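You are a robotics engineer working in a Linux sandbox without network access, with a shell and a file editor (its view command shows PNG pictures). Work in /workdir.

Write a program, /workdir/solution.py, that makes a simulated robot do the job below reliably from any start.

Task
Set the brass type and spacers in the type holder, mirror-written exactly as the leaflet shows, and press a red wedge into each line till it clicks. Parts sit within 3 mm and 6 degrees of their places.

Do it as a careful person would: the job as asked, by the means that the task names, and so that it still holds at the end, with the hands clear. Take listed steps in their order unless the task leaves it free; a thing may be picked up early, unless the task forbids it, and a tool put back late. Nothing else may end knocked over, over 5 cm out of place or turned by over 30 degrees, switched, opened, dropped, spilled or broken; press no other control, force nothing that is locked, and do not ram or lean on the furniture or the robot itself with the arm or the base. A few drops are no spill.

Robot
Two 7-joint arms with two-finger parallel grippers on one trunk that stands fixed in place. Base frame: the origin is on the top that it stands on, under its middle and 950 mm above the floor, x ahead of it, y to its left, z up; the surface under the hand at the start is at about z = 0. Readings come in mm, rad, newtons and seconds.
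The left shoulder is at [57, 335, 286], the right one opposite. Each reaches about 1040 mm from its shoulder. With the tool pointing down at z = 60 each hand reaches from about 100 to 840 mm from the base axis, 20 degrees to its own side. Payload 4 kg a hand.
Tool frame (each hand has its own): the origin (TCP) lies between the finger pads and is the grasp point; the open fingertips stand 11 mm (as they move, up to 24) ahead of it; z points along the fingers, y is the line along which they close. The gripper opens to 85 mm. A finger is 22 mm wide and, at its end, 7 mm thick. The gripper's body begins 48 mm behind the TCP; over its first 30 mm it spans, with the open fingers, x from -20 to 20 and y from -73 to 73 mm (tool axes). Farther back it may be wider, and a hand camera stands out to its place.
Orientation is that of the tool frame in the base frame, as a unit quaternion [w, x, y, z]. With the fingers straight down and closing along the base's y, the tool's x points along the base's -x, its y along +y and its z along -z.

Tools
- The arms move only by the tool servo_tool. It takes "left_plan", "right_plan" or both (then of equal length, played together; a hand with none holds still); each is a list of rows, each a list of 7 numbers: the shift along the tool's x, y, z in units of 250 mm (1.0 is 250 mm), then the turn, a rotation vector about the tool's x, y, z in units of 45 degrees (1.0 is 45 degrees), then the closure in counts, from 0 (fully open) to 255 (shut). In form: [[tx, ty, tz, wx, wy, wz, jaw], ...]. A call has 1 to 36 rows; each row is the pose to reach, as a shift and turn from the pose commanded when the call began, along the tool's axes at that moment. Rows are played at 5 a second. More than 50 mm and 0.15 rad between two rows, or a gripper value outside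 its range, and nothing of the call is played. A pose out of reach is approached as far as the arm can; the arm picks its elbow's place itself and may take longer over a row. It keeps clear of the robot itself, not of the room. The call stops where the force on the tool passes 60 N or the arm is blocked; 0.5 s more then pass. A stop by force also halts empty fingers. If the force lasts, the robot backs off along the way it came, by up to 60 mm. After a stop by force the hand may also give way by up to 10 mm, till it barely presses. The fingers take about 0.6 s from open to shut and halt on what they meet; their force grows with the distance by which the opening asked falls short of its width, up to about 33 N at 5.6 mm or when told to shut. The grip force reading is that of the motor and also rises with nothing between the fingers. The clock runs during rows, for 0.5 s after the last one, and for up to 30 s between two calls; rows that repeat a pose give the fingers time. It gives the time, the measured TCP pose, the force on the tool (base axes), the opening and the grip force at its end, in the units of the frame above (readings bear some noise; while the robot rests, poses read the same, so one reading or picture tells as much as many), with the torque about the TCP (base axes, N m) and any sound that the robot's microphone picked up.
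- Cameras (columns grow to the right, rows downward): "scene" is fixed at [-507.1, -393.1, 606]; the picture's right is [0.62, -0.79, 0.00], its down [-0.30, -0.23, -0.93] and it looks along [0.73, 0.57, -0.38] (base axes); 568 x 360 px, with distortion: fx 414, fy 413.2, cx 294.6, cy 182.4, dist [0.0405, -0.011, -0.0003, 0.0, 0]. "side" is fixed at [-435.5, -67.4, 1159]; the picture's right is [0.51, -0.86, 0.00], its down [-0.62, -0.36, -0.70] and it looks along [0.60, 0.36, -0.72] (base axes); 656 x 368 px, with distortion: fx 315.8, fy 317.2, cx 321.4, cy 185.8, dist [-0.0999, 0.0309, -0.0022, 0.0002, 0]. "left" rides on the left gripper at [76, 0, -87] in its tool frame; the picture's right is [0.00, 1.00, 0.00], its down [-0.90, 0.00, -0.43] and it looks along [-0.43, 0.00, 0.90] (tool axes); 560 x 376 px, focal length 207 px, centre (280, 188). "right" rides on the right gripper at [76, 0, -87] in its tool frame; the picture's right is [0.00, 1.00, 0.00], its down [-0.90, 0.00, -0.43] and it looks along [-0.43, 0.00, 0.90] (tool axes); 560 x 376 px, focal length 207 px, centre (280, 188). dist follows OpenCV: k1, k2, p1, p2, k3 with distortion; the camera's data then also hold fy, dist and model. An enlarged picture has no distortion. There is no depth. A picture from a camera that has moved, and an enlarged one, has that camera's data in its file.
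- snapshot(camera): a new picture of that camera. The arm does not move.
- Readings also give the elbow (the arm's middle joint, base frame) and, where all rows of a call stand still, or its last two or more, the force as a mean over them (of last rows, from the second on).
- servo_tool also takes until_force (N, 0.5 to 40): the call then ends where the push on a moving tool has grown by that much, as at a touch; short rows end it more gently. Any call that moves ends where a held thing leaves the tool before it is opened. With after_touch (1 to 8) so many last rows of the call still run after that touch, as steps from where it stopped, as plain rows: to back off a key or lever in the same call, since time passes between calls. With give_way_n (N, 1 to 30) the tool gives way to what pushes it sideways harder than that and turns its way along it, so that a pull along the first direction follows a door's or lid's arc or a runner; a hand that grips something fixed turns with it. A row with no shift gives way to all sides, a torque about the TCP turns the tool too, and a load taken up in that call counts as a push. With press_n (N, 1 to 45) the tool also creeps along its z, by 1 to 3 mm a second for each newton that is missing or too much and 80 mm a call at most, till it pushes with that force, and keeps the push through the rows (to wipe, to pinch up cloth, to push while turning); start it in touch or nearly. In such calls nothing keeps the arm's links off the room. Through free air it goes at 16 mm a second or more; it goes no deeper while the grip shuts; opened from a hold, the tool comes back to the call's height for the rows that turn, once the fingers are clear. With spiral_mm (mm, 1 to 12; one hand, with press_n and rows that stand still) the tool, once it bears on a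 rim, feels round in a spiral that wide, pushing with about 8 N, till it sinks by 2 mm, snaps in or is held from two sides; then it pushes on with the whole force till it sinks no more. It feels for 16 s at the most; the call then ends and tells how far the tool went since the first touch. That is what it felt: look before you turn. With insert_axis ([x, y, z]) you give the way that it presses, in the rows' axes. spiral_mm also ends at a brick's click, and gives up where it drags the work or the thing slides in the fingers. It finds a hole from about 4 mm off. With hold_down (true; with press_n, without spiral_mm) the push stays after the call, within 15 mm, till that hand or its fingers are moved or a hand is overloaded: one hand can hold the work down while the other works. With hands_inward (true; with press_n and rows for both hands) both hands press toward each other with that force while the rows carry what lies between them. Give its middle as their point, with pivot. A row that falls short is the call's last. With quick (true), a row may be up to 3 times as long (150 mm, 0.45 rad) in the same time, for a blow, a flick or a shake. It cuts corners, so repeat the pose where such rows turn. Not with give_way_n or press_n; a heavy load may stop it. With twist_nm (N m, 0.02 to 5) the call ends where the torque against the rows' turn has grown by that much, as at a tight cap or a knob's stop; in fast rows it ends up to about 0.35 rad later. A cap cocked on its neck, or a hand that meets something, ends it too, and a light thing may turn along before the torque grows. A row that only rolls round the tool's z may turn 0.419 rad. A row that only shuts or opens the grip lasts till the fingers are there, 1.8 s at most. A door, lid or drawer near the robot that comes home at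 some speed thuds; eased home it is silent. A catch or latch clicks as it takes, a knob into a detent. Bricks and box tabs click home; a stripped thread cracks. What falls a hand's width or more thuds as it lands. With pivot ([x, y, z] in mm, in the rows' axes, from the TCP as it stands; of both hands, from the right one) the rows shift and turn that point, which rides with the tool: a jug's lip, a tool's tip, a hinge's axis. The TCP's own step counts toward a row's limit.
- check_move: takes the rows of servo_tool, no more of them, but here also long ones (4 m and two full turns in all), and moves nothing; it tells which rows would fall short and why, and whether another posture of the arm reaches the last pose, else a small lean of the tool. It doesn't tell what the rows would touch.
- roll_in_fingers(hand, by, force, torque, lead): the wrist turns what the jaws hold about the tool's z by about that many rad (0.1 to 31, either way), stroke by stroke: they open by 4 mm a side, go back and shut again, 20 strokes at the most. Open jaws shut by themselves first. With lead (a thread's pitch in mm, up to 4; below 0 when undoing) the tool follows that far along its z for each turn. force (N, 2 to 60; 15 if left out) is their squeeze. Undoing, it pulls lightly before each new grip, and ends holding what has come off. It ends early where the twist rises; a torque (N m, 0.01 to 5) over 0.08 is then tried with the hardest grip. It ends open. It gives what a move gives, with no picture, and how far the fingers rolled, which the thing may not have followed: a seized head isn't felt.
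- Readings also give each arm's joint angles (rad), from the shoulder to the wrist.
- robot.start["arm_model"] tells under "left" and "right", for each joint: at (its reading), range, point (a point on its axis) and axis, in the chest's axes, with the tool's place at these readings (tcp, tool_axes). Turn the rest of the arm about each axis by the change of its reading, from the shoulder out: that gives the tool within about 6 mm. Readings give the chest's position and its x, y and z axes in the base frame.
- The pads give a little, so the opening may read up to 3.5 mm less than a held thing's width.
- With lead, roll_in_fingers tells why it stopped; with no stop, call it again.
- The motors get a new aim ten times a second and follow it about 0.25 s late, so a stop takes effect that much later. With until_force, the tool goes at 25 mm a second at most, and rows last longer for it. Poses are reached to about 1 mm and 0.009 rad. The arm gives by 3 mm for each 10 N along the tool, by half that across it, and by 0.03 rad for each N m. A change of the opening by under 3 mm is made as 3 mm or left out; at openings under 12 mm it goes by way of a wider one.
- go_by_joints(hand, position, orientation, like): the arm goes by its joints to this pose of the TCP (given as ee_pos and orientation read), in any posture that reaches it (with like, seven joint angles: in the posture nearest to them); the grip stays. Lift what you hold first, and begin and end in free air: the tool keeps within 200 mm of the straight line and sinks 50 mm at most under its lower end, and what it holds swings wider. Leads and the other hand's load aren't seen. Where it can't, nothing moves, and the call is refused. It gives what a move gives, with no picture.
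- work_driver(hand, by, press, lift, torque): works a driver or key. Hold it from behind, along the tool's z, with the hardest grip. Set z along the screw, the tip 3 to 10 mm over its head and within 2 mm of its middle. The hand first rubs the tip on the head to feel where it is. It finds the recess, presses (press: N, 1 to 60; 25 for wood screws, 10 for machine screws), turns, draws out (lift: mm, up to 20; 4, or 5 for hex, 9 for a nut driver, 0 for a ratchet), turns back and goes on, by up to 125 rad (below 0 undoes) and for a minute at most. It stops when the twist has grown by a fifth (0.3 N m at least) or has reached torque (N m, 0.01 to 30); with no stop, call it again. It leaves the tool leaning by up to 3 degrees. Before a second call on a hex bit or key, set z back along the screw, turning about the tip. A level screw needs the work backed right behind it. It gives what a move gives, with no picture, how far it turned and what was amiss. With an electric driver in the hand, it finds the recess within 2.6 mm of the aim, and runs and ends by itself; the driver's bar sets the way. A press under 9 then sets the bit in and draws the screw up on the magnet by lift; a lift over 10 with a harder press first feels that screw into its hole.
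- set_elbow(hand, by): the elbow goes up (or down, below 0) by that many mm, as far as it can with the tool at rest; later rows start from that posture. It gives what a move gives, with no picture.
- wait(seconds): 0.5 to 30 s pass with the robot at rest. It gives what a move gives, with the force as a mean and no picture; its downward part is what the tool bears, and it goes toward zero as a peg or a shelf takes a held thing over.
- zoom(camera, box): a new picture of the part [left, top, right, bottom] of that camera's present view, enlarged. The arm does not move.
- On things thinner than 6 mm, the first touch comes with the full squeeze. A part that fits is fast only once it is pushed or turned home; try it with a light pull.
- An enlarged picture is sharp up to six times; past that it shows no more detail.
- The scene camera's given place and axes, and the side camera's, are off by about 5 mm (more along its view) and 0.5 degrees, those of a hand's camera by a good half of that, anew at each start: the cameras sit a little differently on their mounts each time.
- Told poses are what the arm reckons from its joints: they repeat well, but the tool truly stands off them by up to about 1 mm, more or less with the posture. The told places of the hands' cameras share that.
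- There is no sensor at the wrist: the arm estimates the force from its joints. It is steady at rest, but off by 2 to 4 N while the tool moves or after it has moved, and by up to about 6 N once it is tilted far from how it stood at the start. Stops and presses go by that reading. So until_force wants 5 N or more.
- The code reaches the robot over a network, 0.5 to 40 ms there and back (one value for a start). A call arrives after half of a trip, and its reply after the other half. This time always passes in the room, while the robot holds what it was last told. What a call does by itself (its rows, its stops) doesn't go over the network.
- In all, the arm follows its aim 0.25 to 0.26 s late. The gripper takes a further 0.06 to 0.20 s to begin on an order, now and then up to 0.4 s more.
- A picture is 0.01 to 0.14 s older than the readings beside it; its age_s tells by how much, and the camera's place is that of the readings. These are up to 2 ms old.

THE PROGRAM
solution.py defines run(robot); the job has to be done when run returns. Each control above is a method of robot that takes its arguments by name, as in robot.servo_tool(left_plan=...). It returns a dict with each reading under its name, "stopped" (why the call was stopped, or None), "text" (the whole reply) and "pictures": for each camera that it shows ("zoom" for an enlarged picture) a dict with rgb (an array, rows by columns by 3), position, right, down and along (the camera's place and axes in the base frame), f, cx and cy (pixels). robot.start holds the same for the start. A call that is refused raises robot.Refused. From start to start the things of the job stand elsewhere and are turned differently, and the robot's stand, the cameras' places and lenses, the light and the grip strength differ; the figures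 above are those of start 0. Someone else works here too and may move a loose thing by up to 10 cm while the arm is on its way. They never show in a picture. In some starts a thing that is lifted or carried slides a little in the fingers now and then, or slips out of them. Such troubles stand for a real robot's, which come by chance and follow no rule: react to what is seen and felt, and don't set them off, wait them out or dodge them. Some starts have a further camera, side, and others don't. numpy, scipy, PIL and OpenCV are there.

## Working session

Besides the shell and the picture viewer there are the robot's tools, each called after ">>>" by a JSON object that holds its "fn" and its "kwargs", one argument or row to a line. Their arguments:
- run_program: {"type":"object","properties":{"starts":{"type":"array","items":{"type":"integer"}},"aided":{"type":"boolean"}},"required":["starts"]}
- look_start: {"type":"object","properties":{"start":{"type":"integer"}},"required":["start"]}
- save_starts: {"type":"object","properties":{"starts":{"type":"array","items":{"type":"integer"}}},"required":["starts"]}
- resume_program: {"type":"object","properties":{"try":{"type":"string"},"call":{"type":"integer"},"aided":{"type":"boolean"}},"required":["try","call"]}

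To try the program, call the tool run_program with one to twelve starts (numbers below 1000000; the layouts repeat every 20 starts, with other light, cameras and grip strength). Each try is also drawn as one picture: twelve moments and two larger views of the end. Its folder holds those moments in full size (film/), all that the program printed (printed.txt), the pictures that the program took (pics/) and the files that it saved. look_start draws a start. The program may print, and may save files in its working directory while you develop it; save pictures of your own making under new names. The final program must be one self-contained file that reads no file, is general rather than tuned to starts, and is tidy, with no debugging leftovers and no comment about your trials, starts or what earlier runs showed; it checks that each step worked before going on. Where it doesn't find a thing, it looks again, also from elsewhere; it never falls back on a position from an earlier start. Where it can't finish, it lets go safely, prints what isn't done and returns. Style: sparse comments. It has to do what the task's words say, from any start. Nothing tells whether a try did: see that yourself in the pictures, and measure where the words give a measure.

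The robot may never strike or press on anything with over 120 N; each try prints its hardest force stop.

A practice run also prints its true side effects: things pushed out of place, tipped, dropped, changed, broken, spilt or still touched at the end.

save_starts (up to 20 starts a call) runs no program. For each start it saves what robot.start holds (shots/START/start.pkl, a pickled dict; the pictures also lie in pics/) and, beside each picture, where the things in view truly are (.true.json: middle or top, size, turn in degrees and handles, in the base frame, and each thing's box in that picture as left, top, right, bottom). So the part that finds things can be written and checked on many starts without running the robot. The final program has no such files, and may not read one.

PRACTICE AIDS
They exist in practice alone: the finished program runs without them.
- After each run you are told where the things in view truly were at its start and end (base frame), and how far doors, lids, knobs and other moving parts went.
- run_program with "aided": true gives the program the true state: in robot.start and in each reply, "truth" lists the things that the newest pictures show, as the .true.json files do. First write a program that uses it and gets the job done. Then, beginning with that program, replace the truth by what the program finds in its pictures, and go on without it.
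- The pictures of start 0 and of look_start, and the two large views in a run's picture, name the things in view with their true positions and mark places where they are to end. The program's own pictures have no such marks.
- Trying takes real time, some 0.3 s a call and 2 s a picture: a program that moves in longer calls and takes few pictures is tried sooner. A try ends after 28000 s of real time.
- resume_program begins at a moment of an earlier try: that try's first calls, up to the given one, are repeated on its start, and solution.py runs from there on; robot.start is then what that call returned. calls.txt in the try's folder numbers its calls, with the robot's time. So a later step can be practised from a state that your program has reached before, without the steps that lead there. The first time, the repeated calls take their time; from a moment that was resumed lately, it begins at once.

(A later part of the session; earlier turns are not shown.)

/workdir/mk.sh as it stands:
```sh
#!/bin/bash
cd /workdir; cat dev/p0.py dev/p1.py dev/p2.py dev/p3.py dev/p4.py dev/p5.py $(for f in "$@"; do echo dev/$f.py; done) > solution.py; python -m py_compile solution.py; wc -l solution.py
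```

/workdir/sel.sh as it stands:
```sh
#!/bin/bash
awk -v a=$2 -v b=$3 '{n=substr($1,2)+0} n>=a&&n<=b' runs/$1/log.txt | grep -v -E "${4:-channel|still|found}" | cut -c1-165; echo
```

>>> {"fn": "run_program", "kwargs": {
  "starts": [59,77,74,69,64,41],
  "aided": true
}}

```text
start 59: the program ran to its end; ended at 1558 s after 956 calls; force stops 0; side effects: none; picture: runs/019_start59/film.png
truly, at the start (base frame, mm): type holder middle [300.0, 96.0, 13.0], turned -90.0 degrees; brass letter u middle [310.0, -112.0, 21.0], turned 18.0 degrees; brass letter r middle [365.0, -227.0, 21.0], turned -45.0 degrees; brass letter b middle [382.0, -20.0, 12.0], turned -40.0 degrees; brass letter a middle [408.0, -71.0, 21.0], turned -92.0 degrees; brass letter n middle [360.0, -110.0, 21.0], turned -92.0 degrees; brass letter i middle [404.0, -191.0, 21.0], turned -92.0 degrees; brass letter s middle [314.0, -68.0, 21.0], turned -92.0 degrees; brass letter m middle [299.0, -222.0, 21.0], turned -10.0 degrees; brass letter o middle [359.0, -150.0, 21.0], turned -92.0 degrees; wide spacer middle [267.0, -267.0, 19.0], turned 79.0 degrees; brass letter t middle [309.0, -27.0, 12.0], turned -85.0 degrees; brass letter o middle [357.0, -190.0, 21.0], turned -92.0 degrees; brass letter m middle [361.0, -70.0, 21.0], turned -92.0 degrees; brass letter o middle [216.0, -166.0, 12.0], turned -77.0 degrees; thin spacer middle [273.0, -118.0, 19.0], turned 73.0 degrees
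truly, at the end (base frame, mm): type holder middle [300.0, 96.0, 13.0], turned -90.0 degrees; brass letter u middle [323.0, 23.0, 28.0], turned -90.0 degrees; brass letter r middle [323.0, 40.0, 28.0], turned -90.0 degrees; brass letter b middle [324.0, 57.0, 28.0], turned -90.0 degrees; brass letter a middle [324.0, 75.0, 28.0], turned -90.0 degrees; brass letter n middle [324.0, 91.0, 28.0], turned -90.0 degrees; brass letter i middle [324.0, 103.0, 28.0], turned -90.0 degrees; brass letter s middle [324.0, 116.0, 28.0], turned -90.0 degrees; brass letter m middle [275.0, 85.0, 28.0], turned -90.0 degrees; brass letter o middle [276.0, 66.0, 28.0], turned -90.0 degrees; wide spacer middle [276.0, 148.0, 26.0], turned 90.0 degrees; brass letter t middle [275.0, 50.0, 28.0], turned -90.0 degrees; brass letter o middle [324.0, 152.0, 28.0], turned -91.0 degrees; brass letter m middle [324.0, 133.0, 28.0], turned -90.0 degrees; brass letter o middle [276.0, 104.0, 28.0], turned -90.0 degrees; thin spacer middle [276.0, 118.0, 26.0], turned 90.0 degrees
Both lines are set and their wedges have clicked.

start 77: the program ran to its end; ended at 1776 s after 1077 calls; force stops 0; side effects: none; picture: runs/019_start77/film.png
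truly, at the start (base frame, mm): type holder middle [355.0, 196.0, 13.0], turned -94.0 degrees; brass letter u middle [443.0, 70.0, 12.0], turned 1.0 degrees; brass letter r middle [398.0, -165.0, 21.0], turned -90.0 degrees; brass letter b middle [445.0, -5.0, 21.0], turned -90.0 degrees; brass letter a middle [445.0, 35.0, 21.0], turned -90.0 degrees; brass letter n middle [398.0, -5.0, 21.0], turned -90.0 degrees; brass letter i middle [445.0, -85.0, 21.0], turned -90.0 degrees; brass letter s middle [303.0, -164.0, 21.0], turned -2.0 degrees; brass letter m middle [445.0, -165.0, 21.0], turned -90.0 degrees; brass letter o middle [398.0, -45.0, 21.0], turned -90.0 degrees; wide spacer middle [351.0, -165.0, 19.0], turned -90.0 degrees; brass letter t middle [351.0, -5.0, 21.0], turned -90.0 degrees; brass letter o middle [263.0, -90.0, 16.0], turned -32.0 degrees; brass letter m middle [398.0, 35.0, 21.0], turned -90.0 degrees; brass letter o middle [397.0, -85.0, 21.0], turned -76.0 degrees; thin spacer middle [341.0, 71.0, 10.0], turned 56.0 degrees
truly, at the end (base frame, mm): type holder middle [355.0, 196.0, 13.0], turned -94.0 degrees; brass letter u middle [374.0, 123.0, 28.0], turned -94.0 degrees; brass letter r middle [374.0, 139.0, 28.0], turned -94.0 degrees; brass letter b middle [376.0, 156.0, 28.0], turned -94.0 degrees; brass letter a middle [377.0, 174.0, 28.0], turned -94.0 degrees; brass letter n middle [378.0, 190.0, 28.0], turned -94.0 degrees; brass letter i middle [379.0, 202.0, 28.0], turned -94.0 degrees; brass letter s middle [380.0, 214.0, 28.0], turned -94.0 degrees; brass letter m middle [381.0, 232.0, 28.0], turned -94.0 degrees; brass letter o middle [329.0, 168.0, 28.0], turned -94.0 degrees; wide spacer middle [334.0, 250.0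, 26.0], turned -94.0 degrees; brass letter t middle [327.0, 152.0, 28.0], turned -94.0 degrees; brass letter o middle [331.0, 206.0, 28.0], turned -94.0 degrees; brass letter m middle [330.0, 187.0, 28.0], turned -94.0 degrees; brass letter o middle [382.0, 251.0, 28.0], turned -94.0 degrees; thin spacer middle [332.0, 220.0, 26.0], turned 86.0 degrees
Both lines are set and their wedges have clicked.

start 74: the program ran to its end; ended at 1089 s after 629 calls; force stops 0; side effects: blue pen was pushed out of place; picture: runs/019_start74/film.png
truly, at the start (base frame, mm): type holder middle [300.0, 240.0, 13.0], turned -90.0 degrees; brass letter u middle [397.0, 131.0, 12.0], turned -55.0 degrees; brass letter r middle [353.0, -118.0, 21.0], turned -89.0 degrees; brass letter b middle [396.0, 43.0, 21.0], turned -89.0 degrees; brass letter a middle [395.0, 83.0, 21.0], turned -89.0 degrees; brass letter n middle [349.0, 42.0, 21.0], turned -89.0 degrees; brass letter i middle [398.0, -37.0, 21.0], turned -89.0 degrees; brass letter s middle [301.0, 80.0, 21.0], turned -89.0 degrees; brass letter m middle [400.0, -117.0, 21.0], turned -89.0 degrees; brass letter o middle [212.0, 92.0, 15.0], turned -82.0 degrees; wide spacer middle [258.0, -81.0, 19.0], turned 118.0 degrees; brass letter t middle [302.0, 40.0, 21.0], turned -89.0 degrees; brass letter o middle [347.0, 8.0, 21.0], turned -179.0 degrees; brass letter m middle [348.0, 82.0, 21.0], turned -89.0 degrees; brass letter o middle [352.0, -78.0, 21.0], turned -89.0 degrees; thin spacer middle [343.0, 123.0, 10.0], turned 62.0 degrees
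truly, at the end (base frame, mm): type holder middle [300.0, 240.0, 13.0], turned -90.0 degrees; brass letter u middle [324.0, 168.0, 28.0], turned -90.0 degrees; brass letter r middle [324.0, 184.0, 28.0], turned -90.0 degrees; brass letter b middle [324.0, 202.0, 28.0], turned -90.0 degrees; brass letter a middle [324.0, 219.0, 28.0], turned -90.0 degrees; brass letter n middle [324.0, 235.0, 28.0], turned -90.0 degrees; brass letter i middle [427.0, 253.0, 5.0], turned 134.0 degrees; brass letter s middle [301.0, 80.0, 21.0], turned -89.0 degrees; brass letter m middle [400.0, -117.0, 21.0], turned -89.0 degrees; brass letter o middle [212.0, 92.0, 15.0], turned -82.0 degrees; wide spacer middle [258.0, -81.0, 19.0], turned 118.0 degrees; brass letter t middle [302.0, 40.0, 21.0], turned -89.0 degrees; brass letter o middle [347.0, 8.0, 21.0], turned -179.0 degrees; brass letter m middle [348.0, 82.0, 21.0], turned -89.0 degrees; brass letter o middle [352.0, -78.0, 21.0], turned -89.0 degrees; thin spacer middle [343.0, 123.0, 10.0], turned 62.0 degrees
Not done: the I could not be set in line 1; line 1 still lacks I S M O wedge; line 2 still lacks wide T O M O thin 2 wide wedge

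start 69: the program ran to its end; ended at 2285 s after 1312 calls; force stops 1, the hardest at 60 N; side effects: none; picture: runs/019_start69/film.png
truly, at the start (base frame, mm): type holder middle [365.0, 296.0, 13.0], turned -86.0 degrees; brass letter u middle [306.0, -65.0, 21.0], turned -50.0 degrees; brass letter r middle [359.0, -17.0, 21.0], turned 95.0 degrees; brass letter b middle [446.0, 95.0, 21.0], turned -90.0 degrees; brass letter a middle [446.0, 135.0, 21.0], turned -90.0 degrees; brass letter n middle [377.0, 184.0, 8.0], turned -5.0 degrees; brass letter i middle [362.0, -53.0, 21.0], turned 103.0 degrees; brass letter s middle [352.0, 135.0, 21.0], turned -90.0 degrees; brass letter m middle [445.0, -65.0, 21.0], turned -90.0 degrees; brass letter o middle [399.0, 55.0, 21.0], turned -90.0 degrees; wide spacer middle [422.0, 171.0, 10.0], turned 177.0 degrees; brass letter t middle [352.0, 95.0, 21.0], turned -90.0 degrees; brass letter o middle [399.0, 15.0, 21.0], turned -90.0 degrees; brass letter m middle [461.0, 171.0, 12.0], turned -113.0 degrees; brass letter o middle [400.0, -65.0, 21.0], turned -19.0 degrees; thin spacer middle [312.0, -16.0, 19.0], turned -127.0 degrees
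truly, at the end (base frame, mm): type holder middle [364.0, 296.0, 13.0], turned -86.0 degrees; brass letter u middle [393.0, 226.0, 28.0], turned -86.0 degrees; brass letter r middle [392.0, 243.0, 28.0], turned -86.0 degrees; brass letter b middle [391.0, 260.0, 28.0], turned -86.0 degrees; brass letter a middle [389.0, 277.0, 28.0], turned -86.0 degrees; brass letter n middle [388.0, 293.0, 28.0], turned 94.0 degrees; brass letter i middle [387.0, 305.0, 28.0], turned 94.0 degrees; brass letter s middle [386.0, 318.0, 28.0], turned -86.0 degrees; brass letter m middle [385.0, 335.0, 28.0], turned -86.0 degrees; brass letter o middle [339.0, 303.0, 28.0], turned -86.0 degrees; wide spacer middle [345.0, 228.0, 26.0], turned 95.0 degrees; brass letter t middle [344.0, 248.0, 28.0], turned -85.0 degrees; brass letter o middle [342.0, 265.0, 28.0], turned -86.0 degrees; brass letter m middle [341.0, 284.0, 28.0], turned -86.0 degrees; brass letter o middle [383.0, 354.0, 28.0], turned -86.0 degrees; thin spacer middle [338.0, 323.0, 24.0], turned -176.0 degrees
Not done: no thin was found; line 2 still lacks thin 2 wide wedge

start 64: the program ran to its end; ended at 753 s after 369 calls; force stops 0; side effects: none; picture: runs/019_start64/film.png
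truly, at the start (base frame, mm): type holder middle [301.0, 95.0, 13.0], turned -86.0 degrees; brass letter u middle [300.0, -69.0, 21.0], turned 39.0 degrees; brass letter r middle [349.0, -265.0, 21.0], turned -90.0 degrees; brass letter b middle [310.0, -28.0, 12.0], turned 148.0 degrees; brass letter a middle [353.0, -140.0, 21.0], turned -137.0 degrees; brass letter n middle [349.0, -105.0, 21.0], turned -90.0 degrees; brass letter i middle [309.0, -152.0, 21.0], turned -107.0 degrees; brass letter s middle [196.0, -124.0, 11.0], turned 100.0 degrees; brass letter m middle [396.0, -265.0, 21.0], turned -90.0 degrees; brass letter o middle [206.0, -55.0, 9.0], turned 156.0 degrees; wide spacer middle [302.0, -265.0, 19.0], turned -90.0 degrees; brass letter t middle [350.0, -184.0, 21.0], turned -47.0 degrees; brass letter o middle [253.0, -25.0, 12.0], turned 90.0 degrees; brass letter m middle [349.0, -65.0, 21.0], turned -90.0 degrees; brass letter o middle [349.0, -225.0, 21.0], turned -90.0 degrees; thin spacer middle [302.0, -225.0, 19.0], turned -90.0 degrees
truly, at the end (base frame, mm): type holder middle [301.0, 95.0, 13.0], turned -86.0 degrees; brass letter u middle [331.0, 25.0, 28.0], turned -86.0 degrees; brass letter r middle [329.0, 41.0, 28.0], turned -86.0 degrees; brass letter b middle [328.0, 58.0, 28.0], turned -85.0 degrees; brass letter a middle [326.0, 76.0, 28.0], turned -85.0 degrees; brass letter n middle [425.0, 110.0, 11.0], turned 75.0 degrees; brass letter i middle [309.0, -152.0, 21.0], turned -107.0 degrees; brass letter s middle [196.0, -124.0, 11.0], turned 100.0 degrees; brass letter m middle [396.0, -265.0, 21.0], turned -90.0 degrees; brass letter o middle [206.0, -55.0, 9.0], turned 156.0 degrees; wide spacer middle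 [302.0, -265.0, 19.0], turned -90.0 degrees; brass letter t middle [350.0, -184.0, 21.0], turned -47.0 degrees; brass letter o middle [253.0, -25.0, 12.0], turned 90.0 degrees; brass letter m middle [348.0, -65.0, 21.0], turned -90.0 degrees; brass letter o middle [349.0, -225.0, 21.0], turned -90.0 degrees; thin spacer middle [302.0, -225.0, 19.0], turned -90.0 degrees
Not done: the N could not be set in line 1; line 1 still lacks N I S M O wedge; line 2 still lacks wide T O M O thin 2 wide wedge

start 41: the program ran to its end; ended at 2061 s after 1154 calls; force stops 0; side effects: none; picture: runs/019_start41/film.png
truly, at the start (base frame, mm): type holder middle [300.0, 190.0, 13.0], turned -90.0 degrees; brass letter u middle [321.0, -132.0, 21.0], turned 94.0 degrees; brass letter r middle [364.0, -172.0, 21.0], turned -88.0 degrees; brass letter b middle [364.0, 26.0, 21.0], turned -95.0 degrees; brass letter a middle [410.0, -6.0, 21.0], turned 33.0 degrees; brass letter n middle [262.0, -21.0, 21.0], turned 77.0 degrees; brass letter i middle [409.0, -91.0, 21.0], turned -88.0 degrees; brass letter s middle [208.0, -63.0, 11.0], turned 91.0 degrees; brass letter m middle [411.0, -170.0, 21.0], turned -88.0 degrees; brass letter o middle [276.0, -134.0, 21.0], turned -172.0 degrees; wide spacer middle [317.0, -173.0, 19.0], turned -88.0 degrees; brass letter t middle [313.0, -13.0, 21.0], turned -88.0 degrees; brass letter o middle [362.0, -92.0, 21.0], turned -88.0 degrees; brass letter m middle [269.0, 73.0, 12.0], turned -10.0 degrees; brass letter o middle [371.0, -20.0, 21.0], turned -94.0 degrees; thin spacer middle [227.0, 80.0, 10.0], turned 31.0 degrees
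truly, at the end (base frame, mm): type holder middle [300.0, 190.0, 13.0], turned -90.0 degrees; brass letter u middle [324.0, 118.0, 28.0], turned -90.0 degrees; brass letter r middle [324.0, 134.0, 28.0], turned -90.0 degrees; brass letter b middle [324.0, 152.0, 28.0], turned -90.0 degrees; brass letter a middle [324.0, 169.0, 28.0], turned -90.0 degrees; brass letter n middle [324.0, 185.0, 28.0], turned -90.0 degrees; brass letter i middle [324.0, 197.0, 28.0], turned -90.0 degrees; brass letter s middle [324.0, 210.0, 28.0], turned -90.0 degrees; brass letter m middle [324.0, 227.0, 28.0], turned -90.0 degrees; brass letter o middle [276.0, 160.0, 28.0], turned 90.0 degrees; wide spacer middle [276.0, 123.0, 26.0], turned -90.0 degrees; brass letter t middle [276.0, 144.0, 28.0], turned -90.0 degrees; brass letter o middle [276.0, 198.0, 28.0], turned -90.0 degrees; brass letter m middle [276.0, 179.0, 28.0], turned -90.0 degrees; brass letter o middle [324.0, 246.0, 28.0], turned -90.0 degrees; thin spacer middle [276.0, 212.0, 26.0], turned 90.0 degrees
Not done: the 2 could not be set in line 2; line 2 still lacks 2 wide wedge
```

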